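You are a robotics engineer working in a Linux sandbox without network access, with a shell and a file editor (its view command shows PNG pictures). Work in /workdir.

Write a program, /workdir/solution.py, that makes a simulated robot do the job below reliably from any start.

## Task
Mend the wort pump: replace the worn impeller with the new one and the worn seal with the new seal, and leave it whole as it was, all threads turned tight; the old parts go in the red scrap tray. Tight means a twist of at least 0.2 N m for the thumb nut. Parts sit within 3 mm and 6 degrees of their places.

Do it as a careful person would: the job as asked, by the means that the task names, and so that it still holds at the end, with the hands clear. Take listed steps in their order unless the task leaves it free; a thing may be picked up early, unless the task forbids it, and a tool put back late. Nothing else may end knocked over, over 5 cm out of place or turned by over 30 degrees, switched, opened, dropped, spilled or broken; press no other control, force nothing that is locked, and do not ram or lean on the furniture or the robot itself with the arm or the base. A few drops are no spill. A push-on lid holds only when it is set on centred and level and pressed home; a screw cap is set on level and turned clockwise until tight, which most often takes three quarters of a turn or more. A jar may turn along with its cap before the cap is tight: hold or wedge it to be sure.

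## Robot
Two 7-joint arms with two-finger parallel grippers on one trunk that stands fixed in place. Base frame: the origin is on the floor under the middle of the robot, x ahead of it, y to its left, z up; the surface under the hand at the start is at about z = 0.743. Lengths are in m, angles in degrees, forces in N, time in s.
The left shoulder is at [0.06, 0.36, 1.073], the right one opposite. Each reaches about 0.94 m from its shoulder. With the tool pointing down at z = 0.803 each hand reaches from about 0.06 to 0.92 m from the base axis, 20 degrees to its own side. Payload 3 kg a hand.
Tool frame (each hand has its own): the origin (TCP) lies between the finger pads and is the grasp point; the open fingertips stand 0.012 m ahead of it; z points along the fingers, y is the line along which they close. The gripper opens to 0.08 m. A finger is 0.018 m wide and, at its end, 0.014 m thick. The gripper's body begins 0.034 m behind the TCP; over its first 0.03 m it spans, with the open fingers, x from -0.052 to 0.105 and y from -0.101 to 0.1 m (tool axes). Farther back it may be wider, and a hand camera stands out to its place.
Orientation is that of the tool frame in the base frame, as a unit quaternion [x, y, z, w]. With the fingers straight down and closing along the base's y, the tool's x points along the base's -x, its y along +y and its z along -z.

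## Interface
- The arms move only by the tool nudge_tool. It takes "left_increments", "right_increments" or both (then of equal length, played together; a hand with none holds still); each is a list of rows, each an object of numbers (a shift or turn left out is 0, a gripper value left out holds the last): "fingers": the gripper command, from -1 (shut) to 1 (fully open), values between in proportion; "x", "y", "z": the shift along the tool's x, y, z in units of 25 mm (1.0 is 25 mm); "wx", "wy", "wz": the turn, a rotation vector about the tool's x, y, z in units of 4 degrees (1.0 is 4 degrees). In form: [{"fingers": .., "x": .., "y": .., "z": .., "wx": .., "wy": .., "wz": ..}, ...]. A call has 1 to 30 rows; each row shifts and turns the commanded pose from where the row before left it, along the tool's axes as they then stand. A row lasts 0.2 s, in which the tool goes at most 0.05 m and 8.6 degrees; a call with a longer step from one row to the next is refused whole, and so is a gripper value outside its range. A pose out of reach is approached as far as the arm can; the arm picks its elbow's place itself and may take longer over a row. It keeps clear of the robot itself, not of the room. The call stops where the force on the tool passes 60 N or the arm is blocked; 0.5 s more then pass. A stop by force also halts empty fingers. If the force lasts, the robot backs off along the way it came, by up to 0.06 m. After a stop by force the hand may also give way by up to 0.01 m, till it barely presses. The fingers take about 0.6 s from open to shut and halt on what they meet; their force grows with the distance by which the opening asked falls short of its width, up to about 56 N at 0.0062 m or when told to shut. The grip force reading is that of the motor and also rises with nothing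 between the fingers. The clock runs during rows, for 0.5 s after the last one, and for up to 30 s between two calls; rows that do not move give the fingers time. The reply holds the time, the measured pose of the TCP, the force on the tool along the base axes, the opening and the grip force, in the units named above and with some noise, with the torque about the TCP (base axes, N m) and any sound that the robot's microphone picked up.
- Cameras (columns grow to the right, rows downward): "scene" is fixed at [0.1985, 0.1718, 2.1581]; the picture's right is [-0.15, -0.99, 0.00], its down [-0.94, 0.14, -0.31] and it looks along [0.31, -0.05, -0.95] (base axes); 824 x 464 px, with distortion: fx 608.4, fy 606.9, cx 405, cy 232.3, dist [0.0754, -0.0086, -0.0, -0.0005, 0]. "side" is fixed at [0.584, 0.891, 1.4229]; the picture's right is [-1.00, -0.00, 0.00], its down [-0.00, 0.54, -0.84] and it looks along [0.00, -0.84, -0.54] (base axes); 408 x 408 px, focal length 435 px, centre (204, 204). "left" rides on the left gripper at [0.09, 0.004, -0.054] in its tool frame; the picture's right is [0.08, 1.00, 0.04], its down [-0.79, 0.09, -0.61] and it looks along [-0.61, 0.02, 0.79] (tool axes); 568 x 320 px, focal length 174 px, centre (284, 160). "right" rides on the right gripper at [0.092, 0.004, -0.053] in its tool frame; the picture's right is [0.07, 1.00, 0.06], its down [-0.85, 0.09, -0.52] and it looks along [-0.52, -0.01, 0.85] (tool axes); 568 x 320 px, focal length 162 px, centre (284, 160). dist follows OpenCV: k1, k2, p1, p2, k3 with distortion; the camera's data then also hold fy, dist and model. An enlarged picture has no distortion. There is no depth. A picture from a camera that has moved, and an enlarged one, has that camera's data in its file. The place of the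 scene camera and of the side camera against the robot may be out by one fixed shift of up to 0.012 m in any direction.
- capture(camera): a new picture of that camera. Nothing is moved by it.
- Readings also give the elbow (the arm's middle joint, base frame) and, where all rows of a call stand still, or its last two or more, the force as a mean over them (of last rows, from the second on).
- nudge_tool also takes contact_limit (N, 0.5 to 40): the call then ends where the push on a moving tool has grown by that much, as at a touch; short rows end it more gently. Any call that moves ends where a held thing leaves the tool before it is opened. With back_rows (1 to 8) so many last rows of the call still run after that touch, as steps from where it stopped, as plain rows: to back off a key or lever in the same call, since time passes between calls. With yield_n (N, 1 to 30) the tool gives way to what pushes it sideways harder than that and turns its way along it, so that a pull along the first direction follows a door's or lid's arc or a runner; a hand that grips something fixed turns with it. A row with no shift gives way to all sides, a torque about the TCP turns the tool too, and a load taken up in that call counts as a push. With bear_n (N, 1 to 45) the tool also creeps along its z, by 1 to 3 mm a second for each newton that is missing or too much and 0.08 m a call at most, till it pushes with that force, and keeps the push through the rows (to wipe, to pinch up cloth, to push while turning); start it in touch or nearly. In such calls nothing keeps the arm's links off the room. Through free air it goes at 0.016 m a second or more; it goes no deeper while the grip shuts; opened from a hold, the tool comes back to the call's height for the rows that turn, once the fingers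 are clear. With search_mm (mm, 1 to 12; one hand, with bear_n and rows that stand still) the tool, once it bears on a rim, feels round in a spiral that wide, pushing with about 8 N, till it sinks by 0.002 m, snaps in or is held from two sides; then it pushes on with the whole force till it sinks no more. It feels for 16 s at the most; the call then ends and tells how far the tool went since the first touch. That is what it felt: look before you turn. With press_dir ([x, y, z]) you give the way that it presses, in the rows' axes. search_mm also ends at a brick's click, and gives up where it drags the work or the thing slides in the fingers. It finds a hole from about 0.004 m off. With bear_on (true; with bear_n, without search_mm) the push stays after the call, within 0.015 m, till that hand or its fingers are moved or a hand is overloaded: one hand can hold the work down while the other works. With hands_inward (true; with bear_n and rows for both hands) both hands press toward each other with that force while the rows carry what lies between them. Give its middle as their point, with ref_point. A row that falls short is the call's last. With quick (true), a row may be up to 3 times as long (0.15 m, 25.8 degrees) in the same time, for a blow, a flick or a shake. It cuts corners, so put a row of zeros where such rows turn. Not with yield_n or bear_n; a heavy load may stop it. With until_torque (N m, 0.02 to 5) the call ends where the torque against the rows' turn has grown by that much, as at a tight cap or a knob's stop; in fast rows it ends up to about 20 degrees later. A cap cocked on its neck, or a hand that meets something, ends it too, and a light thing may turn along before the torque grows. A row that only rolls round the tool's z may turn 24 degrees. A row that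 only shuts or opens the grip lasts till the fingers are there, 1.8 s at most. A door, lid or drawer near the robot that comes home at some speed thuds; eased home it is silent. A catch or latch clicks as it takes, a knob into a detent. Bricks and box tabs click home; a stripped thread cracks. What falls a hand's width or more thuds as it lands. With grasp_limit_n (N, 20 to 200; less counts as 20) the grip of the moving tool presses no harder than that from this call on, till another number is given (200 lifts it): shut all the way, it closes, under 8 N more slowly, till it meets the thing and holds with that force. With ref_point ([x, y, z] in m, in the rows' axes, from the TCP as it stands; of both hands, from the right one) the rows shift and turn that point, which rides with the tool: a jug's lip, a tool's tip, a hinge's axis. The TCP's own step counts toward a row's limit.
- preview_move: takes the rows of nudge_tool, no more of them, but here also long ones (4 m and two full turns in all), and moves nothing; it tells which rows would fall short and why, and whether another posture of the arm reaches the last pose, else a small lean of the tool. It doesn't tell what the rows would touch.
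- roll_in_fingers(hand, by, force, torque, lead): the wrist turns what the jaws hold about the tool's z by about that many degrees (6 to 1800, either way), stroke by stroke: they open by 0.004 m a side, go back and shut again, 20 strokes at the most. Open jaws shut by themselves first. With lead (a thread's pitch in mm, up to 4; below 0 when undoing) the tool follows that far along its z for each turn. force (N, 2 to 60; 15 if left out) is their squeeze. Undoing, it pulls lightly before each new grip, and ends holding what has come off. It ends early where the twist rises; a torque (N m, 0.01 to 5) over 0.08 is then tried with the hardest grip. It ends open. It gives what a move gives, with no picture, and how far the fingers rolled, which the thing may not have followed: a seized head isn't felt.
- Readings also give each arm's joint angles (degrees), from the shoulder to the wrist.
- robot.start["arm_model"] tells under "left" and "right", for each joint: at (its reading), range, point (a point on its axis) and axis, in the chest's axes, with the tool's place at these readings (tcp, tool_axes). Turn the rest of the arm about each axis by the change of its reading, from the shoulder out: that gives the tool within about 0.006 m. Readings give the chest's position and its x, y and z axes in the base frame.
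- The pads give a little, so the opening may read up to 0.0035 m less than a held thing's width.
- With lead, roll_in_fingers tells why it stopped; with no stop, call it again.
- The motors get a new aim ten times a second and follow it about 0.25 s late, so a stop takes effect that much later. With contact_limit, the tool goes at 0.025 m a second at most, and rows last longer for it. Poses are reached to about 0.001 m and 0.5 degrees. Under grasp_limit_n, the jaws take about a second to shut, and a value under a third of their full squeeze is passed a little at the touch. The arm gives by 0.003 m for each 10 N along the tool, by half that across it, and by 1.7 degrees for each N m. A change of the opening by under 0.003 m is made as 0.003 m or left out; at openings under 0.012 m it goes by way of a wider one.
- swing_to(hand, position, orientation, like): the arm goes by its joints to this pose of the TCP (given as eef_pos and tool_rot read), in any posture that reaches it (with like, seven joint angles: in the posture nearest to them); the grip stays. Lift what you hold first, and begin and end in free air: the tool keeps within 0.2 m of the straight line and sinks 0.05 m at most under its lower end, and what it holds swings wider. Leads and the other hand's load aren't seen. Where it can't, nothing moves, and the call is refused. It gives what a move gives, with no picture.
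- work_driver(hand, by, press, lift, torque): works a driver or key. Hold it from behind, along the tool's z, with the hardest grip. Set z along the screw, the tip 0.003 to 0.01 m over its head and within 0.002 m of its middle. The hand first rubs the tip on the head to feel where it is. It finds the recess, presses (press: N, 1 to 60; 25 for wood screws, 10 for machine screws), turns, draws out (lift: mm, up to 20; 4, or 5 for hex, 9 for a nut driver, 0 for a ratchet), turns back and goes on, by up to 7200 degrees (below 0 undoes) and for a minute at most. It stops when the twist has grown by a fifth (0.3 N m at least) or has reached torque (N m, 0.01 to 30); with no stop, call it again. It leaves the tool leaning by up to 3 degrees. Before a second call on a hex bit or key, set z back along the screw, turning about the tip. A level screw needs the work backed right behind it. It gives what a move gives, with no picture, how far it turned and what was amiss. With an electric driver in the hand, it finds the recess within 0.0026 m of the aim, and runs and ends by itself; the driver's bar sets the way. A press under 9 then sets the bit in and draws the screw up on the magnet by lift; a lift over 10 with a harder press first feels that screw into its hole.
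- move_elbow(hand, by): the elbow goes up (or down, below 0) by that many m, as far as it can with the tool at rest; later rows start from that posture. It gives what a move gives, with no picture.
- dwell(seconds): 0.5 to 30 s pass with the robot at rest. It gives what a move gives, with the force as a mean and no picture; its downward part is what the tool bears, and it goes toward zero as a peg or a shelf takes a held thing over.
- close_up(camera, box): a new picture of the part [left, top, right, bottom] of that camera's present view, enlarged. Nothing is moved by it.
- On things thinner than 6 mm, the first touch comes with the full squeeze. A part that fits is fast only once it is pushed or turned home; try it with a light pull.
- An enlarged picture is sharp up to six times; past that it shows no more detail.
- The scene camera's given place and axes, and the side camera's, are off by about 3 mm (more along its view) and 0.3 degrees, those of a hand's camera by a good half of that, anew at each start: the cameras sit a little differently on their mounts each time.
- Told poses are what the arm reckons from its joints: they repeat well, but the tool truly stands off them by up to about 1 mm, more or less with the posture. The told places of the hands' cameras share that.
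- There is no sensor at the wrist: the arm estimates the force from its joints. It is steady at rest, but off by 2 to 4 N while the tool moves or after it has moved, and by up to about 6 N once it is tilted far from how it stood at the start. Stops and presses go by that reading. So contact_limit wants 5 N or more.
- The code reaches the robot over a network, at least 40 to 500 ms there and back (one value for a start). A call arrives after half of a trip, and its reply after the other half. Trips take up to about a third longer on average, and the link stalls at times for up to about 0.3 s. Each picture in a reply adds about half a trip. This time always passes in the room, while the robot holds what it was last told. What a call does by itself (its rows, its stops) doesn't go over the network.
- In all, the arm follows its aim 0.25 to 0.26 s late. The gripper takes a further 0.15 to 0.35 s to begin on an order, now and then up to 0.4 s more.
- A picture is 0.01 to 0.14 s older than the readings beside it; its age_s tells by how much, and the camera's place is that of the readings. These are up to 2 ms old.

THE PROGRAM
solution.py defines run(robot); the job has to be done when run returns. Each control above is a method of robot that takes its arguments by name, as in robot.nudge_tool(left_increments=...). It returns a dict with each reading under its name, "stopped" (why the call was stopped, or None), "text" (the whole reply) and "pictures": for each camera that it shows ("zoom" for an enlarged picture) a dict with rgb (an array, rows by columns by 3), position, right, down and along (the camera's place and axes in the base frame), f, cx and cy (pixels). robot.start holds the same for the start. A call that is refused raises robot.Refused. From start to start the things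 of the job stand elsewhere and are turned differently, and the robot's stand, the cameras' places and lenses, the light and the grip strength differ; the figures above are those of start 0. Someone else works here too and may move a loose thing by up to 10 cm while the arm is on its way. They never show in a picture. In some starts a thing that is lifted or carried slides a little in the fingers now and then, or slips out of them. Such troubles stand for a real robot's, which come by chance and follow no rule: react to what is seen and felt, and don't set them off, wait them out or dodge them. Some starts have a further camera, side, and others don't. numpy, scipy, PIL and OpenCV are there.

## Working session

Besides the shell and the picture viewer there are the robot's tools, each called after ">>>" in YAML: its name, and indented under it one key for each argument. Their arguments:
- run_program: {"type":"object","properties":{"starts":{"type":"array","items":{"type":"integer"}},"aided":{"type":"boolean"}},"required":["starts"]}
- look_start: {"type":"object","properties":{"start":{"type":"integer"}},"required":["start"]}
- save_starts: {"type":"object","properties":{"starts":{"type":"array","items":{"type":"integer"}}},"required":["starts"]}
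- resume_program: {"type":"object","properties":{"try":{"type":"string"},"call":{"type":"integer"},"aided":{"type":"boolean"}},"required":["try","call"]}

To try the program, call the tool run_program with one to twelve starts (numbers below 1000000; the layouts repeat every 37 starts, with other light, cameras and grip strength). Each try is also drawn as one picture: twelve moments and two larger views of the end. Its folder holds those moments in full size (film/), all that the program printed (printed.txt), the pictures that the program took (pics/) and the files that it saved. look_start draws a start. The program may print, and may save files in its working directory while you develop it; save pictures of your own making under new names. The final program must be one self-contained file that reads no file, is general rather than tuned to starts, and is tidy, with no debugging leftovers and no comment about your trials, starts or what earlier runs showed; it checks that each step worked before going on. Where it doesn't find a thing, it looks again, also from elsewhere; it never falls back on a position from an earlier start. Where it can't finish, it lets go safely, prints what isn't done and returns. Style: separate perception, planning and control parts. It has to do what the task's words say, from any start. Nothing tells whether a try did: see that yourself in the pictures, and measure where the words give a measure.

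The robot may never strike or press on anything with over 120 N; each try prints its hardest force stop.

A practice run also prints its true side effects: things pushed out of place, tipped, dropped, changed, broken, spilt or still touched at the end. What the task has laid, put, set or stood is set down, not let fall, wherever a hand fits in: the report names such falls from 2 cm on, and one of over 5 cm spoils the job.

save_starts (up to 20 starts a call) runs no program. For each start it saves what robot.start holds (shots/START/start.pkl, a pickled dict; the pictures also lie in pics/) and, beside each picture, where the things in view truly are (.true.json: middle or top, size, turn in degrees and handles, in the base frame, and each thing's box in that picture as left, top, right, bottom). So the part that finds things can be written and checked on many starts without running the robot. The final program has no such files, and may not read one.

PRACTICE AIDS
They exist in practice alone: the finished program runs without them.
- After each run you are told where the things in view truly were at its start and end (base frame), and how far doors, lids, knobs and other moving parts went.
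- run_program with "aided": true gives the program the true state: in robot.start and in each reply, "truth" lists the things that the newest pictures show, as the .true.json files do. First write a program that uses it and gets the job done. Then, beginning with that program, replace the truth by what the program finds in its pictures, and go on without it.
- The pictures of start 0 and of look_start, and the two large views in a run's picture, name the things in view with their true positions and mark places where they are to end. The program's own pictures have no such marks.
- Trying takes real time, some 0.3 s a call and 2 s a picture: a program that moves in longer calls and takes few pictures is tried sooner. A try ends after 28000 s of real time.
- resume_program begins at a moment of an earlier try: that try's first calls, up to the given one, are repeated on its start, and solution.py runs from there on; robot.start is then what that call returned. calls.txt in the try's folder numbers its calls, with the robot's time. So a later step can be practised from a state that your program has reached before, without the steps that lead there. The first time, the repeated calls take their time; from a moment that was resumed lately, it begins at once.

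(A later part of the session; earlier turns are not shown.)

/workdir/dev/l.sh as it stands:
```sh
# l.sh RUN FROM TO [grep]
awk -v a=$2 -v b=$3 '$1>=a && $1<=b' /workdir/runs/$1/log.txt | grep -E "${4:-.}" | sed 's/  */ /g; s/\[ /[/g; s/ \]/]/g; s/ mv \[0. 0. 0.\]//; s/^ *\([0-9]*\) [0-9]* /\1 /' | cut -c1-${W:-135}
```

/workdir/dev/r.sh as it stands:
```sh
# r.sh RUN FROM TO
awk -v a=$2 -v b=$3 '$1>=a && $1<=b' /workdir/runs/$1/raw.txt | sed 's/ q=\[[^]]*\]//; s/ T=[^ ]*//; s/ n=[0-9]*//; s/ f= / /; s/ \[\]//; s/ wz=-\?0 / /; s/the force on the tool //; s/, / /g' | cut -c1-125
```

```bash
cd /workdir && grep -A9 "pump \[" runs/079_start74/log.txt | cut -c1-150; sh dev/r.sh 079_start74 272 277;  sh dev/r.sh 079_start74 347 361; sh dev/r.sh 079_start74 378 388;  sh dev/r.sh 079_start74 406 500 | head -70; sh dev/l.sh 079_start74 431 800 | head
```

```text
  36   48 pump [0.6799 0.17   0.7433] 1.0466 -88.9 table err 0.3 fitter left clutter 681
  36   48    nut 1 [0.679 0.224 0.92 ] tilt 0/0 ERR [-0.2  1.1  0.5]
  36   48    nut 2 [0.729 0.148 0.92 ] tilt 0/0 ERR [ 0.2  1.1 -0.2]
  36   48    nut 3 [0.631 0.146 0.92 ] tilt 0/0 ERR [-0.5  1.2 -0.5]
  36   48    cover [0.68  0.17  0.924] tilt 0/0 ERR [-0.   0.7 -0.1] dy 0.1
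  36   48    worn impeller [0.68  0.17  0.885] tilt 0/0 ERR [-0.1  1.  -0. ] dy 0.1
  36   48    worn seal [0.68  0.17  0.886] tilt 0/0 ERR [-0.1  1.  -0.5]
  36   48    new impeller [0.571 0.305 0.766] tilt 0/0 ERR [ 0.1  1.2 -0. ] dy -1.0
  36   48    new seal [0.794 0.357 0.754] tilt 0/0 ERR [ 2.2  2.5 -7.1]
  36   48 ===== take nut 1 off
272 l dz=25.3 wz=6 p=[0.6798 0.17 0.9434] F=[1.8 0.7 2.8] w=0.0612 
273 l dz=35.0 [7] p=[0.6797 0.1702 0.9088] F=[-0.2 0.0 1.0] w=0.0612 
274 l dz=0.0 f=-1.0 [200] p=[0.6795 0.1701 0.9085] F=[0.7 -0.6 2.1] w=0.0456 
276 l dz=-80.0 p=[0.6801 0.1698 0.9884] F=[1.2 -1.1 -0.5] w=0.0456 
277 l dz=135.1 p=[0.6495 -0.0909 0.8531] F=[0.8 1.3 0.5] w=0.0456 
347 l dz=-198.1 p=[0.5712 0.3045 0.9873] F=[2.6 0.8 -0.1] w=0.0464 
348 l dz=9.7 wz=11 p=[0.6803 0.1687 0.9776] F=[-0.5 1.6 0.9] w=0.0464 
350 l dz=6.6 p=[0.68 0.1688 0.9707] F=[-1.6 -0.6 1.8] w=0.0464 
351 l dz=53.1 [7] p=[0.6803 0.1692 0.9524] F=[0.9 1.0 1.3] w=0.046 : changed by as much as was asked; the 
352 l dz=3.0 p=[0.6803 0.1692 0.9524] F=[-1.3 1.8 6.9] w=0.046 
353 l dz=0.0 [30 5 [-0.0 -0.0 0.9999999999999998]] p=[0.6792 0.1667 0.9496] F=[0.7 1.5 4.0] w=0.046  it sank and bears again 
354 l dz=9.0 p=[0.6806 0.1688 0.9499] F=[-0.9 6.6 14.1] w=0.046 
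355 l dz=9.0 p=[0.6808 0.1685 0.9487] F=[-5.9 6.1 29.9] w=0.046 
356 l dz=9.0 p=[0.6824 0.1675 0.9465] F=[-2.6 4.2 39.0] w=0.046 
357 l dz=3.1 p=[0.6828 0.1674 0.9434] F=[1.2 3.8 37.6] w=0.046 
358 l dz=3.1 p=[0.683 0.1672 0.9422] F=[-1.3 6.6 41.2] w=0.046 
359 l dz=3.0 p=[0.683 0.1672 0.9421] F=[-4.0 7.6 47.0] w=0.046 
360 l dz=-60.0 p=[0.68 0.1666 0.9728] F=[1.7 2.2 1.2] w=0.0456 
361 l dz=153.2 p=[0.5097 0.2746 0.8251] F=[-1.2 0.1 1.8] w=0.0456 
379 l dz=6.6 p=[0.6801 0.1703 0.9719] F=[0.4 0.1 1.1] w=0.0464 
380 l dz=53.1 [7] p=[0.6801 0.1703 0.9538] F=[1.4 0.0 2.0] w=0.0464 : changed by as much as was asked; the 
381 l dz=3.0 p=[0.6802 0.1703 0.9538] F=[-0.5 0.5 7.6] w=0.0464 
382 l dz=0.0 [30 5 [-0.0007156271582505515 -0.0018670272787877518 0.9999980010414575]] p=[0.6803 0.1699 0.9514] F=[-1.9 -3.0 
383 l dz=9.0 p=[0.681 0.1692 0.9506] F=[-6.0 -0.2 22.7] w=0.0464 
384 l dz=9.0 p=[0.6817 0.1686 0.9485] F=[-6.7 -0.2 36.5] w=0.0464 
385 l dz=9.0 p=[0.6833 0.1675 0.9459] F=[-8.0 -2.1 45.2] w=0.0464 
386 l dz=5.5 p=[0.6834 0.1674 0.9457] F=[-10.9 -1.0 53.6] w=0.0464 
387 l dz=3.0 p=[0.6835 0.1672 0.9454] F=[-13.6 -0.1 59.0] w=0.0464 
388 l dz=-60.0 p=[0.6821 0.1713 0.9719] F=[1.1 0.9 -0.8] w=0.046 
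407 l dz=6.7 p=[0.6796 0.1705 0.972] F=[0.2 1.4 0.5] w=0.0464 
408 l dz=53.2 [7] p=[0.6801 0.1702 0.9528] F=[0.1 -0.6 0.3] w=0.0464 : changed by as much as was asked; the 
409 l dz=3.0 p=[0.6801 0.1702 0.9528] F=[-2.1 0.5 6.1] w=0.0464 
410 l dz=0.0 [30 5 [-0.0007113157142828598 -0.0018682027889170617 0.9999980019221508]] p=[0.6809 0.1686 0.9506] F=[-0.8 0.2 1
411 l dz=9.0 p=[0.6817 0.1683 0.9495] F=[-5.2 3.3 25.5] w=0.0464 
412 l dz=9.0 p=[0.6821 0.1682 0.9472] F=[-6.3 2.0 38.4] w=0.0464 
413 l dz=9.0 p=[0.683 0.1674 0.9441] F=[-5.6 2.2 45.4] w=0.0464 
414 l dz=6.5 p=[0.683 0.1675 0.9439] F=[-11.1 4.5 57.6] w=0.0464 
415 l dz=3.0 p=[0.683 0.1676 0.9438] F=[-5.8 2.1 8.1] w=0.0464  passed its limit at 61 N (the readings
416 l dz=9.0 p=[0.6831 0.1675 0.9438] F=[-9.7 3.4 22.8] w=0.0464 
417 l dz=9.0 p=[0.6831 0.1675 0.9438] F=[-14.5 5.5 37.1] w=0.0464 
418 l dz=9.0 p=[0.6831 0.1675 0.9437] F=[-20.3 7.5 52.8] w=0.0464 
419 l dz=3.0 p=[0.6832 0.1677 0.9437] F=[-7.7 0.1 8.7] w=0.0464  passed its limit at 62 N (the readings
420 l dz=9.0 p=[0.6832 0.1676 0.9437] F=[-9.6 2.4 22.3] w=0.0464 
421 l dz=9.0 p=[0.6832 0.1675 0.9437] F=[-15.2 4.4 38.7] w=0.0464 
422 l dz=9.0 p=[0.6832 0.1675 0.9436] F=[-20.1 6.4 52.8] w=0.0464 
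423 l dz=3.0 p=[0.6832 0.1677 0.9436] F=[-6.3 -0.1 7.8] w=0.0464  passed its limit at 62 N (the readings
424 l dz=9.0 p=[0.6832 0.1676 0.9436] F=[-7.8 2.6 22.4] w=0.0464 
425 l dz=9.0 p=[0.6832 0.1676 0.9436] F=[-13.3 4.4 38.4] w=0.0464 
426 l dz=9.0 p=[0.6832 0.1675 0.9435] F=[-21.6 6.5 53.2] w=0.0464 
427 l dz=3.0 p=[0.6831 0.1676 0.9435] F=[-4.0 0.3 5.0] w=0.0464  passed its limit at 64 N (the readings
428 l dz=9.0 p=[0.6832 0.1675 0.9435] F=[-12.1 3.9 23.3] w=0.0464 
429 l dz=9.0 p=[0.6832 0.1675 0.9435] F=[-17.9 6.1 39.3] w=0.0464 
430 l dz=9.0 p=[0.6832 0.1675 0.9434] F=[-23.0 8.0 53.5] w=0.0464 
431 l dz=3.0 p=[0.6832 0.1676 0.9434] F=[-7.8 0.6 6.4] w=0.0464  passed its limit at 62 N (the readings
432 l dz=9.0 p=[0.6833 0.1675 0.9434] F=[-12.8 3.4 21.7] w=0.0464 
433 l dz=9.0 p=[0.6833 0.1675 0.9434] F=[-18.4 5.5 37.3] w=0.0464 
434 l dz=9.0 p=[0.6833 0.1675 0.9434] F=[-23.9 7.6 52.0] w=0.0464 
435 l dz=-60.0 p=[0.6851 0.1672 0.9767] F=[-0.8 0.2 -0.9] w=0.0464 
436 l dz=154.0 p=[0.517 0.2776 0.8245] F=[1.7 2.4 1.6] w=0.0464 
438 l dz=5.5 wz=-1 p=[0.5145 0.275 0.8194] F=[0.2 0.3 0.5] w=0.0464 
439 l dz=17.9 [7] p=[0.5153 0.2752 0.8008] F=[1.2 -0.7 1.1] w=0.0464 
440 l dz=26.9 [7] p=[0.5152 0.2752 0.7891] F=[1.3 0.1 1.5] w=0.0464 : changed by as much as was asked; the 
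441 l dz=0.0 p=[0.5152 0.2752 0.7891] F=[1.2 0.1 1.6] w=0.0464 
442 l dz=0.0 f=0.526 [200] p=[0.5147 0.2757 0.7892] F=[-0.2 1.4 1.0] w=0.0612 
443 l dz=-59.7 p=[0.5141 0.2755 0.8488] F=[0.8 0.9 -0.1] w=0.0612 
445 l dz=-0.7 wz=-2 f=0.526 p=[0.5147 0.2753 0.8498] F=[0.7 0.1 1.3] w=0.0612 
447 l dz=25.0 p=[0.5144 0.2755 0.8242] F=[0.5 1.1 1.2] w=0.0612 
448 l dz=35.0 [7] p=[0.5143 0.2748 0.7896] F=[0.2 0.7 2.1] w=0.0612 
449 l dz=0.0 f=-1.0 [200] p=[0.5142 0.2748 0.7897] F=[0.5 0.8 2.1] w=0.0464 
451 l dz=-189.0 p=[0.5141 0.2753 0.9075] F=[0.7 0.0 1.8] w=0.0198  the held thing left the tool; the commanded pose is now th
452 l dz=0.0 p=[0.5144 0.2753 0.9071] F=[1.5 -1.4 1.0] w=0.0 
453 l dz=0.0 f=-0.30 [200] p=[0.5145 0.2753 0.9071] F=[1.5 -1.3 1.0] w=0.0281 
454 l dz=-60.0 p=[0.5138 0.2755 0.9672] F=[1.7 -0.1 -1.6] w=0.0281 
455 l dz=-25.6 p=[0.5139 0.2754 0.9929] F=[1.1 -0.2 1.5] w=0.0281 
457 l dz=0.1 p=[0.281 0.5999 1.1233] F=[2.3 1.1 1.2] w=0.0281 
461 l dz=132.5 f=0.526 p=[0.5412 0.2922 0.8458] F=[0.1 0.3 2.9] w=0.0612 
463 l dz=24.5 p=[0.5386 0.2885 0.82] F=[-1.3 2.6 1.9] w=0.0612 
464 l dz=31.5 [7] p=[0.5392 0.2887 0.7851] F=[0.0 -0.9 2.3] w=0.0612 
465 l dz=0.0 f=-1.0 [200] p=[0.5393 0.2888 0.7852] F=[0.1 -1.1 2.3] w=0.0319 
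468 l dz=-59.5 p=[0.5383 0.2889 0.8513] F=[1.2 1.5 0.0] w=0.0319 
469 l dz=4.3 wz=-139 p=[0.5424 0.3025 0.8415] F=[1.4 1.3 0.1] w=0.0319 
471 l dz=0.0 f=-1.0 [200] p=[0.5424 0.3023 0.8416] F=[1.5 1.2 0.2] w=0.0319 
472 l dz=21.2 p=[0.5423 0.3022 0.8119] F=[2.5 -0.9 0.7] w=0.0319 
473 l dz=12.7 [7] p=[0.543 0.3021 0.7944] F=[1.2 -1.3 -0.1] w=0.0319 
474 l dz=19.1 [7] p=[0.5425 0.3022 0.7791] F=[2.8 0.3 -1.2] w=0.0319 : changed by as much as was asked; the 
475 l dz=0.0 p=[0.5425 0.3022 0.7793] F=[1.1 -0.6 -1.0] w=0.0319 
476 l dz=0.0 f=0.526 [200] p=[0.5425 0.3022 0.7793] F=[1.2 -0.7 -0.2] w=0.0608 
477 l dz=-42.4 p=[0.5423 0.3022 0.8387] F=[2.5 -0.8 -1.3] w=0.0608 
479 l dz=14.2 wz=6 f=0.526 p=[0.5121 0.2955 0.8338] F=[2.9 1.2 2.2] w=0.0608 
481 l dz=24.2 p=[0.5107 0.2947 0.8085] F=[1.7 0.7 2.1] w=0.0608 
482 l dz=34.2 [7] p=[0.511 0.2949 0.7735] F=[-1.6 -0.2 1.2] w=0.0608 
483 l dz=0.0 f=-1.0 [200] p=[0.511 0.2948 0.7735] F=[-1.5 0.2 1.6] w=0.0456 
486 l dz=-98.9 p=[0.5108 0.2952 0.8739] F=[1.1 0.1 -0.7] w=0.0456 
487 l dz=6.2 wz=101 p=[0.5161 0.2701 0.8575] F=[4.4 1.9 -2.6] w=0.0456 : passed its limit at 60 N (the reading
488 l dz=-28.4 wz=1 p=[0.5165 0.2693 0.9179] F=[5.0 3.2 -4.0] w=0.0456 
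490 l dz=33.8 p=[0.5154 0.2695 0.858] F=[5.6 0.4 -4.5] w=0.0456  passed its limit at 60 N (the readings
491 l dz=25.1 [7] p=[0.5153 0.2697 0.8576] F=[3.0 1.8 -1.9] w=0.0456  changed by as much as was asked; the c
492 l dz=0.0 p=[0.5153 0.2697 0.8578] F=[3.6 1.5 -2.4] w=0.0456 
493 l dz=0.0 f=0.526 [200] p=[0.5152 0.2698 0.8581] F=[3.5 2.3 -1.8] w=0.0616 
431 TEXT stopped in row 2 (left hand): the force on the tool passed its limit at 62 N (the readings are from after the stop); the comma
434 TROUBLE the new impeller does not go home
437 gauge l y-41 l0 w46.4 new impeller [0.515 0.279 0.802] tilt 6/6 ERR [-1. 1. -0.4] dy 0.3 mv [-0. -0.2 0.4] sup 0.71
438 !SLID new impeller [1.4 -0.4 22.1] [1.1 -0.4 22.4] tilt 7 1
444 accept True new impeller [0.515 0.275 0.766] tilt 0/0 ERR [-0.6 0.4 -0.] dy -0.7 mv [0.6 0.4 0.] confirm 0.79
444 ===== fit the new impeller
446 accept True new impeller [0.515 0.275 0.766] tilt 0/0 ERR [-0.9 0.4 -0.] dy -0.5 mv [0.3 0.4 0.] confirm 0.84
450 gauge l y-39 l0 w46.4 new impeller [0.514 0.275 0.766] tilt 0/0 ERR [-0.6 0.6 -0.] dy 0.1 sup 0.67
450 grasp True l y-39 l0 w46.4 new impeller [0.514 0.275 0.766] tilt 0/0 ERR [-0.6 0.6 -0.] dy 0.1 
451 !MOVED new impeller [0.515 0.274 0.766] -> [0.542 0.287 0.768] 148.0 69.0 178
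```

```bash
cd /workdir && for r in 079_start73 079_start69; do grep -E "enter|===== fit the new" runs/$r/log.txt | head -3 | cut -c1-140; n=$(grep -E "enter" runs/$r/log.txt | head -1 | awk '{print $1}'); sh dev/r.sh $r $((n-3)) $((n+9)); done
```

```text
 326  649 ===== fit the new impeller
 341  694 enter  l y-50 l0 w43.1 new impeller [0.693 0.018 0.91 ] tilt 1/3 ERR [ 0.9 -0.4 -0.3] dy -0.9   
 357  721 ===== fit the new seal
338 l dz=9.6 p=[0.6916 0.019 0.9551] F=[-0.5 0.3 -1.2] w=0.0431 
339 l dz=53.8 [7] p=[0.6918 0.0187 0.9348] F=[-0.5 -1.4 -1.9] w=0.0431 : changed by as much as was asked; the 
340 l dz=3.0 p=[0.6918 0.0187 0.9348] F=[-2.5 -0.3 3.1] w=0.0431 
341 l dz=0.0 [30 5 [-0.0008461980103344183 -0.0018124241072410945 0.9999979995318905]] p=[0.6926 0.0174 0.9312] F=[3.8 3.2 4.
342 l dz=9.0 p=[0.6924 0.0178 0.9312] F=[0.0 6.3 17.0] w=0.0431 
343 l dz=9.0 p=[0.6926 0.0177 0.9268] F=[-2.1 9.0 25.4] w=0.0431 
344 l dz=9.0 p=[0.6923 0.0178 0.9188] F=[-3.2 9.0 24.9] w=0.0431 
345 l dz=9.0 p=[0.6922 0.0181 0.9123] F=[-4.8 11.7 28.8] w=0.0431 
346 l dz=9.0 p=[0.6923 0.0183 0.9097] F=[-12.5 16.5 40.5] w=0.0431 
347 l dz=3.5 p=[0.692 0.0186 0.9019] F=[-12.1 16.0 35.0] w=0.0431 
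348 l dz=7.8 p=[0.6922 0.0185 0.8945] F=[-10.5 15.0 35.8] w=0.0431 
349 l dz=3.0 p=[0.6922 0.0185 0.8945] F=[-12.5 16.1 40.5] w=0.0431 
350 l dz=-22.6 p=[0.6922 0.0185 0.8945] F=[2.9 7.1 2.9] w=0.0431 
 343  628 ===== fit the new impeller
 358  673 enter  l y-39 l0 w44.8 new impeller [0.676 0.212 0.921] tilt 1/1 ERR [-0.3  1.1 -0.5] dy -7.9   
 374  697 ===== fit the new seal
355 l dz=7.5 p=[0.676 0.2122 0.9681] F=[-1.1 1.4 -0.6] w=0.0456 
356 l dz=54.0 [7] p=[0.6765 0.2119 0.9488] F=[1.0 1.1 -1.4] w=0.0456 : changed by as much as was asked; the 
357 l dz=3.0 p=[0.6765 0.2119 0.9488] F=[-0.9 1.7 4.3] w=0.0456 
358 l dz=0.0 [30 5 [0.0012929710212369492 0.0037868439197837585 0.9999919939874847]] p=[0.6758 0.2119 0.9453] F=[2.3 -2.8 4.3
359 l dz=9.0 p=[0.676 0.212 0.945] F=[-0.3 -1.5 19.8] w=0.0448 
360 l dz=9.0 p=[0.6764 0.2123 0.9422] F=[-4.2 0.4 33.3] w=0.0448 
361 l dz=9.0 p=[0.6767 0.2122 0.9346] F=[-4.2 2.9 33.9] w=0.0448 
362 l dz=9.0 p=[0.6767 0.2124 0.9253] F=[-4.4 1.5 34.6] w=0.0448 
363 l dz=9.0 p=[0.6765 0.2123 0.9168] F=[-5.7 3.2 34.5] w=0.0448 
364 l dz=9.0 p=[0.6763 0.2124 0.9084] F=[-6.8 1.9 34.3] w=0.0448 
365 l dz=3.0 p=[0.6762 0.2126 0.905] F=[-7.2 1.6 34.3] w=0.0448 
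366 l dz=3.0 p=[0.6762 0.2125 0.9045] F=[-8.3 3.9 39.0] w=0.0448 
367 l dz=-19.2 p=[0.6762 0.2125 0.9045] F=[6.6 -0.3 3.3] w=0.0448 
```

```bash
cd /workdir && cat src/3_plan.py
```

```text
# ======================================================================================================
# Planning
# ======================================================================================================

UPPER_ARM, FOREARM, ARM_FOLDED, ARM_SPAN, WRIST_BACK, WRIST_ASIDE = 0.327, 0.393, 0.225, 0.713, 0.207, 0.088
WRIST_BENT_BACK = -28       # as far as the sixth joint is used
YAW_RANGE = {'left': (-190, 100), 'right': (-100, 190)}     # from the bearing of the hand off its shoulder
LEAN_RANGE = (-62, 32)      # with a standing part on the table; above 0 the hand's camera goes down
LOW_LEANS = (-45, 20)       # the same with a flat or fallen one
GRIP_LEANS = (0, 12, -12, 20, -22, 26, 32, -32, 42, -42, -52)

# The hand as balls (x, y, z, radius) in its tool frame: palm, plug, camera with its bracket, and neck.
HAND_BALLS = np.array([(x, y, -0.052, 0.018) for x in (-0.008, 0.008) for y in np.linspace(-0.084, 0.084, 9)]
                      + [(-0.042, y, -0.058, 0.014) for y in (-0.005, 0.012)]
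                      + [(0.089, 0, -0.062, 0.027), (0.05, 0, -0.085, 0.02), (0, 0, -0.13, 0.055), (0, 0, -0.2, 0.06)])
# One shut finger: the face of its tip, its pad and its root.
FINGER_BALLS = np.array([(x, y, 0.0105, 0.0015) for x in np.linspace(-0.008, 0.008, 5) for y in np.linspace(0.001, 0.013, 4)]
                        + [(0, 0.009, -0.004, 0.009), (0, 0.016, -0.022, 0.012)])
LONG_WAY = 0.12         # from this distance on an empty hand is swung by the joints, and may stray and sink

Grip = namedtuple('Grip', 'reach pose')
Strokes = namedtuple('Strokes', 'reach lean low high')


class Bench:
    """What is known of the table and the things on it. Obstacles are posts: upright cylinders (x, y, top, radius)."""

    def __init__(self, pump, tray, parts, spots, clutter):
        self.pump, self.tray, self.parts = pump, tray, parts
        self.spots = spots          # places on the table, well inside its edges
        self.clutter = clutter      # posts of the things that are no part of the job

    @property
    def table_z(self):
        return self.pump.foot[2]

    def adopt(self, part):
        """Count a part that was mapped as clutter among the parts. A seal's rest stays, as a place to keep off."""
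        self.parts.append(part)
        self.clutter = self.clutter[apart(self.clutter, part.top) > part.radius + 0.042]
        if part.kind is SEAL:
            self.clutter = np.vstack([self.clutter, (*at(part.top, self.table_z), 0.055)])

    def move_tray(self, tray):
        """What lies in the tray goes along with it."""
        turn = about_z(tray.yaw - self.tray.yaw)
        for part in self.parts:
            if self.in_tray(part.middle) and part.foot[2] < self.table_z + TRAY_H:
                part.top, part.axes = tray.middle + turn @ (part.top - self.tray.middle), turn @ part.axes
        self.tray = tray

    def floor_z(self, point):
        """The height of the pump's base plate, the tray's floor or the table, whichever is at this point."""
        if np.abs((point - self.pump.foot) @ about_z(self.pump.outlet))[:2].max() < PLATE_SIDE / 2 * self.pump.scale:
            return self.pump.axis(PLATE_Z)[2]
        return self.tray.middle[2] if self.in_tray(point) else self.table_z

    def in_tray(self, point, margin=0.0):
        inside = np.abs((point - self.tray.middle) @ about_z(self.tray.yaw))[:2] + margin
        return bool(np.all(inside < [self.tray.length / 2, self.tray.width / 2]))

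    def posts(self, *without):
        pump, tray = self.pump, self.tray
        posts = [(*pump.axis(top), radius * pump.scale)
                 for top, radius in ((PLATE_Z, PLATE_R), (FLANGE_Z, FLANGE_R), (SPIGOT_Z, SPIGOT_R))]
        posts += [(*top, 0.003) for top in (pump.axis(PIN_Z), *pump.studs(STUD_Z))]
        along, across = (tray.length / 2 - 0.003) * heading(tray.yaw), (tray.width / 2 - 0.003) * heading(tray.yaw + 90)
        for wall, run in ((along, across), (-along, across), (across, along), (-across, along)):
            posts += [(*at(tray.middle + wall + share * run, self.table_z + TRAY_H), 0.004)
                      for share in np.linspace(-1, 1, 15)]
        for part in self.parts:
            if part not in without and part.kind is COVER and not part.fallen:
                posts += [(*part.top, INLET_R * part.scale), (*part.top - 0.036 * part.scale * UP, part.radius)]
            elif part not in without:
                posts += [(*end + radius * np.sin(np.radians(part.tilt)) * UP, radius)
                          for end, radius in ((part.top, part.radius), (part.foot, part.foot_radius))]
        return np.vstack([posts, self.clutter])


class Hold:
    """How a part sits in a hand: its top and axes in the tool frame, and the hand's lean for setting it down.

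    That is upright if the hand can lean so far, else on its side; the cover rocks upright from halfway there.
    Fallen scrap, and what is held by its ends, stays as it is.
    """

    def __init__(self, part, pos, tool, seen=None):
        self.part, self.top, self.axes = part, (part.top - pos) @ tool, tool.T @ part.axes
        self.seen = seen        # the top and axes as the hand's camera sees them
        lean = wrap(np.degrees(np.arctan2(-self.axes[0, 2], -self.axes[2, 2])) + 60) - 60
        if part.fallen and (part.worn or abs(self.axes[1, 2]) > 0.7):
            self.lean = lean_of(tool)
        elif part.fallen and part.kind is COVER:
            self.lean = np.clip(lean, *LOW_LEANS)
        elif part.fallen and not LEAN_RANGE[0] - 8 < lean < LEAN_RANGE[1] + 8:
            self.lean = np.clip(lean - np.sign(lean) * LYING, *LOW_LEANS)
        else:
            self.lean = np.clip(lean, *(LOW_LEANS if part.kind is SEAL else LEAN_RANGE)) * (abs(lean) > 1.5)
        set_down = tool_axes(Pose(pos, 0.0, self.lean)) @ self.axes
        self.turn = bearing(set_down[:, 0])      # the part's yaw less the hand's
        self.tilt = tilt_of(set_down)
        self.depth = part.rise(self.tilt)

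    def pose_for(self, top, yaw):
        """The hand pose with this yaw that holds the part upright with its top there."""
        pose = Pose(top, yaw, self.lean)
        return shifted(pose, -tool_axes(pose) @ self.top)

    def placed(self, pos, tool):
        """The part's top and axes with the hand there."""
        return pos + tool @ self.top, tool @ self.axes

    def balls(self, pose):
        """Balls round the part's lower rim."""
        top, axes = self.placed(pose.pos, tool_axes(pose))
        rim = (self.part.radius - 0.005) * heading(np.arange(0, 360, 30)) - (self.part.height - 0.005) * UP
        return np.column_stack([top + rim @ axes.T, np.full(len(rim), 0.005)])


class Reach:
    """Where one arm can go and what room it takes."""

    def __init__(self, side, shoulder):
        self.side, self.shoulder, self.table_z = side, shoulder, ROUGH_TABLE_Z

    def wrist(self, pose):
        along = tool_axes(pose)[:, 2]
        neck = pose.pos - WRIST_BACK * along
        inward = self.shoulder - neck
        return neck + WRIST_ASIDE * unit(inward - (inward @ along) * along)

    def _arm_angles(self, pose):
        """With the elbow up: the arm's bearing and the slopes of upper arm and forearm."""
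        offset = self.wrist(pose) - self.shoulder
        length = np.clip(np.linalg.norm(offset), ARM_FOLDED, ARM_SPAN)
        slope = np.arctan2(offset[2], np.hypot(*offset[:2]))
        bends = [np.arccos((near ** 2 + length ** 2 - far ** 2) / (2 * near * length))
                 for near, far in ((UPPER_ARM, FOREARM), (FOREARM, UPPER_ARM))]
        return bearing(offset), slope + bends[0], slope - bends[1]

    def _elbow_and_wrist(self, pose):
        turn, *slopes = self._arm_angles(pose)
        limbs = [length * (np.cos(slope) * heading(turn) + np.sin(slope) * UP)
                 for length, slope in zip((UPPER_ARM, FOREARM), slopes)]
        return self.shoulder + np.cumsum(limbs, axis=0)

    def posture(self, pose):
        """Joint angles near those that reach the pose with the elbow up and the upper arm not twisted."""
        turn, upper, fore = self._arm_angles(pose)
        upper, fore, mirror = np.degrees(upper), np.degrees(fore), np.sign(self.shoulder[1])
        outward = pose.lean * np.cos(np.radians(pose.yaw - turn))
        return [-mirror * turn, 75 - upper, 0, upper - fore + 27, 0, fore + 78 - outward, mirror * (pose.yaw - turn)]

    def slack(self, pose):
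        """How much farther the arm could stretch."""
        return ARM_SPAN - np.linalg.norm(self.wrist(pose) - self.shoulder)

    def allows(self, pose):
        """Whether the pose is in reach, with the hand's body clear of the table and of the other arm's shoulder."""
        tool = tool_axes(pose)
        lowest = pose.pos[2] + (HAND_BALLS[:, :3] @ tool[2] - HAND_BALLS[:, 3]).min()
        return (0 <= self.slack(pose) < ARM_SPAN - ARM_FOLDED and self.posture(pose)[5] > WRIST_BENT_BACK
                and lowest > self.table_z + 0.006 and apart(pose.pos - 0.3 * tool[:, 2], self.shoulder * [1, -1, 1]) > 0.23)

    def yaws(self, point, period, phase=0.0):
        """The yaws, whole periods from phase, that the wrist can take at this point."""
        low, high = bearing(point - self.shoulder) + np.array(YAW_RANGE[self.side])
        return np.arange(low + (phase - low) % period, high, period)

    def strain(self, pose):
        """From 0 with the wrist in the middle of its turn to 1 at either end."""
        low, high = YAW_RANGE[self.side]
        return abs(2 * (pose.yaw - bearing(pose.pos - self.shoulder)) - low - high) / (high - low)

    def nearest(self, pose):
        """The pose drawn level toward the shoulder until it is in reach."""
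        return shifted(pose, 1.15 * min(self.slack(pose), 0) * heading(bearing(pose.pos - self.shoulder)))

    def balls(self, pose, opening=None, hold=None):
        """The hand and forearm as balls in the base frame; with the fingers if an opening is given, and with the load.

        Near the wrist, the forearm bulges toward the other arm.
        """
        local, tool = HAND_BALLS, tool_axes(pose)
        if opening is not None:
            finger = FINGER_BALLS + [0, opening / 2, 0, 0]
            local = np.vstack([local, finger, finger * [1, -1, 1, 1]])
        elbow, wrist = self._elbow_and_wrist(pose)
        forearm = np.linspace(wrist, elbow - 0.06 * UP, 7)
        bulge = forearm[:3] + 0.08 * np.sign(self.shoulder[1]) * unit(np.cross(tool[:, 2], pose.pos - wrist))
        balls = [np.column_stack([pose.pos + local[:, :3] @ tool.T, local[:, 3]]), [(*point, 0.06) for point in (*bulge, *forearm)]]
        return np.vstack(balls + ([hold.balls(pose)] if hold else []))

    def rest(self):
        """A pose beside the work, out of the scene camera's way."""
        return Pose(self.shoulder + [0.22, 0.24 * np.sign(self.shoulder[1]), 0.05], 0.0, 0.0)


def gap(balls, posts):
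    """The least distance between any ball and any post; below 0 where they overlap."""
    out = apart(balls[:, None], posts) - posts[:, 3]
    up = balls[:, None, 2] - posts[:, 2]
    distance = np.where((out > 0) & (up > 0), np.hypot(out, up), np.maximum(out, up))
    return float((distance - balls[:, None, 3]).min())


def best_pose(reach, poses, posts, opening, hold=None, cost=None, least=0.002):
    """Of the poses in reach and at least so clear of the posts, the one with fair room and least cost; else None."""
    cost = cost or reach.strain
    rated = [(gap(reach.balls(pose, opening, hold), posts), cost(pose), pose) for pose in poses if reach.allows(pose)]
    rated = [(min(room, 0.02) - 0.01 * price, pose) for room, price, pose in rated if room > least and price < np.inf]
    return max(rated, key=lambda entry: entry[0])[1] if rated else None


def plan_path(reach, start, goal, bench, hold=None):
    """The corners of a way up, across and down that clears everything. A load is carried as low as it can be."""
    def corners(z):
        return [raised(pose, max(z - pose.pos[2], 0)) for pose in (start, goal)] + [goal]

    posts, distance = bench.posts(hold and hold.part), apart(start.pos, goal.pos)
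    hang = max(FINGERTIP, hold.depth + hold.top[2] if hold else 0)
    near = apart(np.linspace(start.pos, goal.pos, 12)[:, None], posts).min(axis=0) < 0.3
    safe = posts[near, 2].max(initial=bench.table_z + 0.05) + hang + 0.07
    if distance < 0.005 and abs(start.yaw - goal.yaw) + abs(start.lean - goal.lean) < 5:
        return corners(max(start.pos[2], goal.pos[2]))
    if hold or distance < LONG_WAY:
        margin = 0.015 if distance < LONG_WAY else 0.025
        for z in np.arange(max(start.pos[2], goal.pos[2]), safe, 0.01):
            up, over, _ = corners(z)
            if all(gap(reach.balls(pose, 0.06, hold), posts) > margin for pose in [up] + line(up, over, 0.02, 12)):
                return corners(z)
    return corners(safe)


def touch_pose(reach, point, lean):
    """The pose, facing away from the shoulder, in which the lowest part of the fingertips is at this point."""
    pose = Pose(point, bearing(point - reach.shoulder), lean)
    return shifted(pose, -tool_axes(pose) @ (0.008 * np.sign(lean), 0, FINGERTIP))


def least_lean(reach, points, spare=0.0):
    """The least lean with which the fingertips reach all these points, with so much to spare."""
    return next((lean for lean in range(0, 20, 4) if all(reach.slack(touch_pose(reach, point, lean)) > spare for point in points)), 20)


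def opening_for(part):
    if part.kind is COVER:
        return part.grip_width + 0.018
    return max(part.grip_width, part.fallen * part.height) + (0.018 if part.kind is NUT else 0.015)


def width_in(grip, part):
    """How wide the part is between the fingers in this grip."""
    if not part.fallen:
        return part.grip_width
    if part.kind is COVER:
        return 2 * LUG_R * part.scale
    if part.tilt > 150:
        return 2 * part.foot_radius
    return part.height if abs(tool_axes(grip)[:, 1] @ part.axes[:, 2]) > 0.7 else part.grip_width


def wall_grip(seal, yaw, quarter, lean):
    """The pose with the seal's wall between the fingertips, on the side a quarter turn from the hand's yaw."""
    out = unit(np.cross(seal.axes[:, 2], heading(yaw + quarter - 90)))
    return Pose(seal.top + (seal.radius - seal.grip_width / 2) * out - seal.grip_depth * UP, yaw, lean)


def grip_poses(reach, part, lean):
    """The ways to take a part: a seal by its wall, an impeller by two vane tips or aslant by its disc, the others by the top.

    One that lies on its side is taken across its head or by its ends, one that stands on its head by its foot,
    and a fallen cover by its highest lug.
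    """
    point = part.top - part.grip_depth * UP
    if part.kind is SEAL:
        return [wall_grip(part, yaw, quarter, lean) for yaw in reach.yaws(point, 15) for quarter in (-90, 90)]
    if not part.fallen:
        if part.kind is IMPELLER and (part.fitted or not lean):
            return [Pose(point, yaw, lean) for yaw in reach.yaws(point, 60, part.yaw + 90)]
        return [Pose(point - 0.005 * (part.kind is IMPELLER) * UP, yaw, lean) for yaw in reach.yaws(point, 15, part.yaw)]
    head, way = part.top - 0.008 * part.axes[:, 2], bearing(part.axes[:, 2])
    if part.kind is COVER:
        lugs = part.foot + part.scale * (STUD_CIRCLE * heading(STUD_ANGLES) + 0.004 * UP) @ part.axes.T
        holds = [(lugs[lugs[:, 2].argmax()] - 0.006 * UP, 180, way)]
    elif part.tilt > 150:
        holds = [(part.foot - 0.008 * UP, 15, 0)]
    else:
        holds = [(head, 180, way), (at(part.middle, head[2]), 180, way + 90)]
    poses = [Pose(point, yaw, lean) for point, period, phase in holds for yaw in reach.yaws(point, period, phase)]
    return [shifted(pose, -0.0055 * tool_axes(pose)[:, 2]) for pose in poses]


def plan_grip(reaches, part, bench, lean, cost, failed):
    """Which arm takes a part, and how; else None.

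    If it can be: unlike the grips that failed, so that a fallen part can be turned up, with room to spare,
    with this lean and by the first arm.
    """
    posts, tilts = bench.posts(part), [35 if part.kind is COVER else part.tilt - 65] * int(part.fallen) + [np.inf]
    for shunned, tilt, least, more, reach in product((failed, []), tilts, (0.007, 0.002, -0.002), GRIP_LEANS, reaches):
        poses = [pose for pose in grip_poses(reach, part, lean + more)
                 if Hold(part, pose.pos, tool_axes(pose)).tilt < tilt and all(turn_between(pose, bad) > 25 for bad in shunned)]
        pose = best_pose(reach, poses, posts, opening_for(part), cost=None if part.fallen else cost, least=least)
        if pose:
            return Grip(reach, pose)
    return None


def amend_grip(grip, part, bench):
    """The pose most like the planned one, now that the part has been seen from near; else None."""
    return best_pose(grip.reach, grip_poses(grip.reach, part, grip.pose.lean), bench.posts(part), opening_for(part), least=-0.003,
                     cost=lambda pose: abs(pose.yaw - grip.pose.yaw) / 20 + apart(pose.pos, grip.pose.pos) / 0.01)


def plan_perched_grip(reach, seal, bench):
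    """The pose and opening for taking a seal that lies askew on the pump, with only its wall between the fingers; else None."""
    posts = bench.posts(seal)
    for opening, deeper in product((opening_for(seal), 0.013), (0.0025, 0.001, -0.0005)):
        poses = [raised(wall_grip(seal, yaw, quarter, 0.0), -deeper) for yaw in reach.yaws(seal.top, 3) for quarter in (-90, 90)]
        poses = [pose for pose in poses if gap(reach.balls(pose, seal.grip_width), posts) > 0.001]
        pose = best_pose(reach, poses, posts, opening, cost=lambda pose: 0.1 * reach.strain(pose), least=0.001)
        if pose:
            return pose, opening
    return None


def plan_spots(reaches, part, bench):
    """Roomy places on the table, near the pump, where all these arms can easily take the part; the best first.

    The way there should not lead over another loose part.
    """
    posts = bench.posts(part)
    room = (apart(bench.spots[:, None], posts) - posts[:, 3] - 0.04 * (posts[:, 2] > bench.table_z + 0.08)).min(axis=1)
    distance = np.array([apart(bench.spots, reach.shoulder) for reach in reaches])
    slack = np.minimum(ARM_SPAN + WRIST_ASIDE - 0.01 - distance, distance - 0.28).min(axis=0)
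    merit = np.minimum(room - part.radius, 0.075) + 0.5 * np.minimum(slack, 0.1) - 0.15 * apart(bench.spots, bench.pump.foot)
    ways = np.linspace(bench.pump.foot, bench.spots, 15)
    merit -= 0.02 * sum(apart(ways, other.middle).min(axis=0) < part.radius + other.radius + 0.01
                        for other in bench.parts if other is not part and not other.fitted)
    fit = (room > part.radius + 0.015) & (slack > 0.04)
    return [at(spot, bench.table_z) for spot in bench.spots[fit][distinct_best(merit[fit], bench.spots[fit], 6, 0.04)]]


def plan_set_down(reach, hold, yaw, places, bench):
    """The hand pose that stands the held part on one of these places, with little turning from this yaw; else None.

    A part that has yet to be turned up is laid a quarter turn round, to offer other grips.
    """
    turn = 90 if hold.tilt > 45 and not hold.part.worn else 0
    poses = [hold.pose_for(place + hold.depth * UP, turned) for place in places for turned in reach.yaws(place, 15, yaw)]
    return best_pose(reach, poses, bench.posts(hold.part), opening_for(hold.part), hold, least=0.005,
                     cost=lambda pose: abs(abs(pose.yaw - yaw) - turn) / 360 + 0.3 * reach.strain(pose))


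def tray_places(reach, part, tray):
    """Places in the near half of the tray and in the far half.

    If the arm has to stretch for the far ones, they are drawn nearer and kept for the impeller, which is held higher up.
    """
    away = heading(tray.yaw) * np.copysign(1, heading(tray.yaw) @ (tray.middle - reach.shoulder))
    near, far = (tray.middle + along * tray.length * away for along in (-0.22, 0.22))
    draw = np.clip(-reach.slack(Pose(far, 0.0, 0.0)), 0, 0.018)
    halves = [far - draw * away] if draw and part.kind is IMPELLER else [near, far - draw * away]
    return [half + across * heading(tray.yaw + 90) for half in halves for across in (0, -0.009, 0.009)]


def plan_search(part, bench, changes, reach=0.13):
    """Patches (middle, reach) of the level surfaces on which a part may be, from where it was last known outward.

    Returns the likely ones, which are there and at changes in the picture that no other part accounts for,
    and those that cover the whole table.
    """
    def on_table(middles, half):
        return [(middle, half) for middle in middles if np.abs(bench.spots - middle).max(axis=1).min() < half + 0.1]

    others = [other for other in bench.parts if other is not part and not other.lost]
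    likely = on_table([at(place, bench.table_z) for place in changes
                       if all(apart(place, other.middle) > other.radius - 0.005 for other in others)], 0.04)
    likely += on_table([at(part.middle, bench.table_z)] if part.lost else [], 0.08)
    every = on_table(at(part.top, bench.table_z) + box_of_shifts((0.55, 0.8, 0), 2 * reach), reach + 0.01)
    if part.lost and apart(part.top, bench.pump.foot) < reach:
        every += [(part.seat.top - part.height * UP, 0.01), (bench.pump.axis(FLANGE_Z), FLANGE_R)]
    return [sorted(patches, key=lambda patch: np.linalg.norm(patch[0] - part.foot)) for patches in (likely, every)]


def plan_lookout(reach, place, bench):
    """A pose high over the place, with the hand's camera on the side away from the pump."""
    posts = bench.posts()
    point = reach.shoulder + max(apart(place, reach.shoulder), 0.28) * heading(bearing(place - reach.shoulder))
    point = at(point, posts[apart(posts, point) < 0.25, 2].max(initial=bench.table_z + 0.15) + 0.08)
    yaw = min(reach.yaws(point, 15)[2:-2], key=lambda yaw: abs(wrap(yaw - bearing(bench.pump.foot - place))))
    return reach.nearest(Pose(point, yaw, 0.0))


def plan_strokes(reaches, top, posts, leans=(0, 4, -4, 7, -7, 10, -10, 13, -13, 16, -16)):
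    """The arm, its lean, and the lowest and highest yaw for turning a nut whose top is here."""
    options = []
    for lean, reach in product(leans, reaches):
        yaws = reach.yaws(top, 5)
        runs, count = ndimage.label([reach.slack(Pose(top + 0.02 * UP, yaw, lean)) >= 0
                                     and gap(reach.balls(Pose(top, yaw, lean)), posts) > 0.005 for yaw in yaws])
        spans = [yaws[runs == run + 1] for run in range(count)]
        options += [(np.ptp(span) - 5 * abs(lean), Strokes(reach, lean, span[0], span[-1])) for span in spans if len(span) > 9]
        if any(merit > 170 for merit, _ in options):
            break
    if not options:
        raise Trouble('a nut is out of reach')
    return max(options, key=lambda option: option[0])[1]
```

```bash
cd /workdir && sh dev/r.sh 079_start70 251 275; sh dev/l.sh 079_start74 451 800; ls runs/079_start74/film runs/079_start74/pics | tr '\n' ' ' | tail -c 700; grep -E "^(486|487|488|490) " runs/079_start74/raw.txt | cut -c1-200
```

```text
251 l dz=25.6 p=[0.69 0.0806 0.9325] F=[-0.1 0.1 1.6] w=0.0596 
252 l dz=35.0 [7] p=[0.6906 0.0808 0.8976] F=[1.1 0.0 1.8] w=0.0596 
253 l dz=0.0 f=-1.0 [200] p=[0.6904 0.0808 0.8977] F=[0.9 0.0 1.8] w=0.0452 
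255 l dz=-80.0 p=[0.6898 0.0808 0.952] F=[-0.3 0.6 -0.2] w=0.0 : the held thing left the tool; the commanded pose is now the
256 l dz=0.0 p=[0.6899 0.0808 0.952] F=[-0.2 0.4 -0.3] w=0.0 
257 l dz=0.0 f=-0.8 [200] p=[0.6899 0.0808 0.952] F=[-0.1 0.5 -0.3] w=0.008 
258 l dz=-60.0 p=[0.6892 0.0809 1.012] F=[-0.2 0.6 0.9] w=0.008 
259 l dz=43.2 f=1.0 p=[0.6909 0.0811 0.9687] F=[1.6 -0.5 1.6] w=0.08 
261 l dz=-0.0 wz=90 f=1.0 p=[0.691 0.0815 0.9693] F=[0.0 -0.5 1.2] w=0.08 
263 l dz=0.2 wz=-180 f=1.0 p=[0.6913 0.0813 0.9686] F=[0.3 -0.6 0.9] w=0.08 
265 l dz=-20.7 p=[0.6913 0.0814 0.9891] F=[0.3 -0.6 0.7] w=0.08 
266 l dz=-0.1 wz=85 f=0.495 p=[0.6886 0.0828 0.9893] F=[0.9 2.0 2.0] w=0.06 
268 l dz=25.5 p=[0.6878 0.0832 0.9636] F=[-1.3 0.6 2.4] w=0.06 
269 l dz=35.0 [7] p=[0.6879 0.0832 0.9286] F=[-0.3 0.5 2.3] w=0.06 
270 l dz=0.0 f=-1.0 [200] p=[0.688 0.0833 0.9287] F=[-0.3 0.4 2.4] w=0.0452 
272 l dz=-80.0 p=[0.6882 0.0833 1.0087] F=[0.1 1.2 -1.8] w=0.0442 
273 l dz=166.2 p=[0.4878 -0.1429 1.0095] F=[0.1 0.2 0.7] w=0.0162 : the held thing left the tool; the commanded pose is now t
274 l dz=0.0 p=[0.4879 -0.1432 1.0093] F=[-0.1 0.1 0.1] w=0.0 
275 l dz=0.0 f=-0.39 [200] p=[0.488 -0.1431 1.0093] F=[-0.1 0.0 0.1] w=0.024 
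451 !MOVED new impeller [0.515 0.274 0.766] -> [0.542 0.287 0.768] 148.0 69.0 178
451 TROUBLE the new impeller slipped out of the fingers
459 accept True new impeller [0.541 0.29 0.766] tilt 180/178 ERR [-1.2 2.6 -2.] dy 8.0 mv [26.5 14.5 -163.1] search 0.96
459 ===== fit the new impeller
462 accept True new impeller [0.538 0.286 0.766] tilt 180/178 ERR [-3.9 -0.7 -2.] dy -23.9 mv [-2.7 -3.3 0.] confirm 0.53
466 gauge l y-105 l26 w31.9 new impeller [0.539 0.286 0.766] tilt 180/180 ERR [-1.4 -1.8 -0.] dy -23.9 sup 0.86
466 grasp True l y-105 l26 w31.9 new impeller [0.539 0.286 0.766] tilt 180/180 ERR [-1.4 -1.8 -0.] dy -23.9 
469 !SLID new impeller [7.9 0.8 17.5] [8.4 -0.8 17.5] tilt 180 109
471 gauge l y45 l-45 w31.9 new impeller [0.53 0.29 0.833] tilt 109/109 ERR [0.1 1.1 -2.2] dy 12.4 mv [-0. -0.2 0.1] sup 0.45
478 accept True new impeller [0.524 0.306 0.765] tilt 78/77 ERR [0.4 1.9 0.9] dy 11.3 mv [-23.2 2.2 -19.1] confirm 0.91
480 accept True new impeller [0.523 0.305 0.765] tilt 78/77 ERR [-1. 0.6 0.7] dy 25.2 mv [-1.3 -1.3 0.] confirm 0.89
484 gauge l y39 l12 w45.6 new impeller [0.523 0.305 0.765] tilt 78/77 ERR [-0.9 0.5 0.7] dy 25.2 sup 0.83
484 grasp True l y39 l12 w45.6 new impeller [0.523 0.305 0.765] tilt 78/77 ERR [-0.9 0.5 0.7] dy 25.2 
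487 !SLID new impeller [-13.6 -1. 12.6] [-13.6 0.3 11.7] tilt 77 4
487 TEXT stopped in row 20 (left hand): the force on the tool passed its limit at 60 N (the readings are from after the stop); the comm
487 TROUBLE the left hand was stopped on its way: stopped in row 20 (left hand): the force on the tool passed its limit at 60 N (the re
490 TEXT stopped in row 6 (left hand): the force on the tool passed its limit at 60 N (the readings are from after the stop); the comma
490 TROUBLE the left hand was stopped on its way: stopped in row 6 (left hand): the force on the tool passed its limit at 60 N (the rea
493 !MOVED new impeller [0.515 0.274 0.84] -> [0.529 0.19 0.766] -6.0 25.0 180
zoom.json 381_zoom.png 387_zoom.json 387_zoom.png 391_zoom.json 391_zoom.png 395_zoom.json 395_zoom.png 408_zoom.json 408_zoom.png 416_zoom.json 416_zoom.png 418_zoom.json 418_zoom.png 422_zoom.json 422_zoom.png 425_zoom.json 425_zoom.png 438_zoom.json 438_zoom.png 445_zoom.json 445_zoom.png 447_zoom.json 447_zoom.png 451_zoom.json 451_zoom.png 455_zoom.json 455_zoom.png 487_zoom.json 487_zoom.png 494_zoom.json 494_zoom.png 496_zoom.json 496_zoom.png 501_zoom.json 501_zoom.png 509_scene.json 509_scene.png 510_zoom.json 510_zoom.png 513_zoom.json 513_zoom.png 517_zoom.json 517_zoom.png 521_zoom.json 521_zoom.png 529_zoom.json 529_zoom.png 531_zoom.json 531_zoom.png 535_zoom.json 535_zoom.png 486 l n=6 dz=-98.9 wz=0 f= [] p=[0.5108, 0.2952, 0.8739] F=[1.1, 0.1, -0.7] T=-0.05 w=0.0456 q=[ 87  17 -72  36] 
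487 l n=20 dz=6.2 wz=101 f= [] p=[0.5161, 0.2701, 0.8575] F=[4.4, 1.9, -2.6] T=0.62 w=0.0456 q=[ 70  39 -43 -39] : the force on the tool passed its limit at 60 N (the reading
488 l n=15 dz=-28.4 wz=1 f= [] p=[0.5165, 0.2693, 0.9179] F=[5.0, 3.2, -4.0] T=0.39 w=0.0456 q=[ 72  31 -46 -41] 
490 l n=6 dz=33.8 wz=0 f= [] p=[0.5154, 0.2695, 0.858] F=[5.6, 0.4, -4.5] T=0.67 w=0.0456 q=[ 70  39 -43 -40]  the force on the tool passed its limit at 60 N (the readings
```

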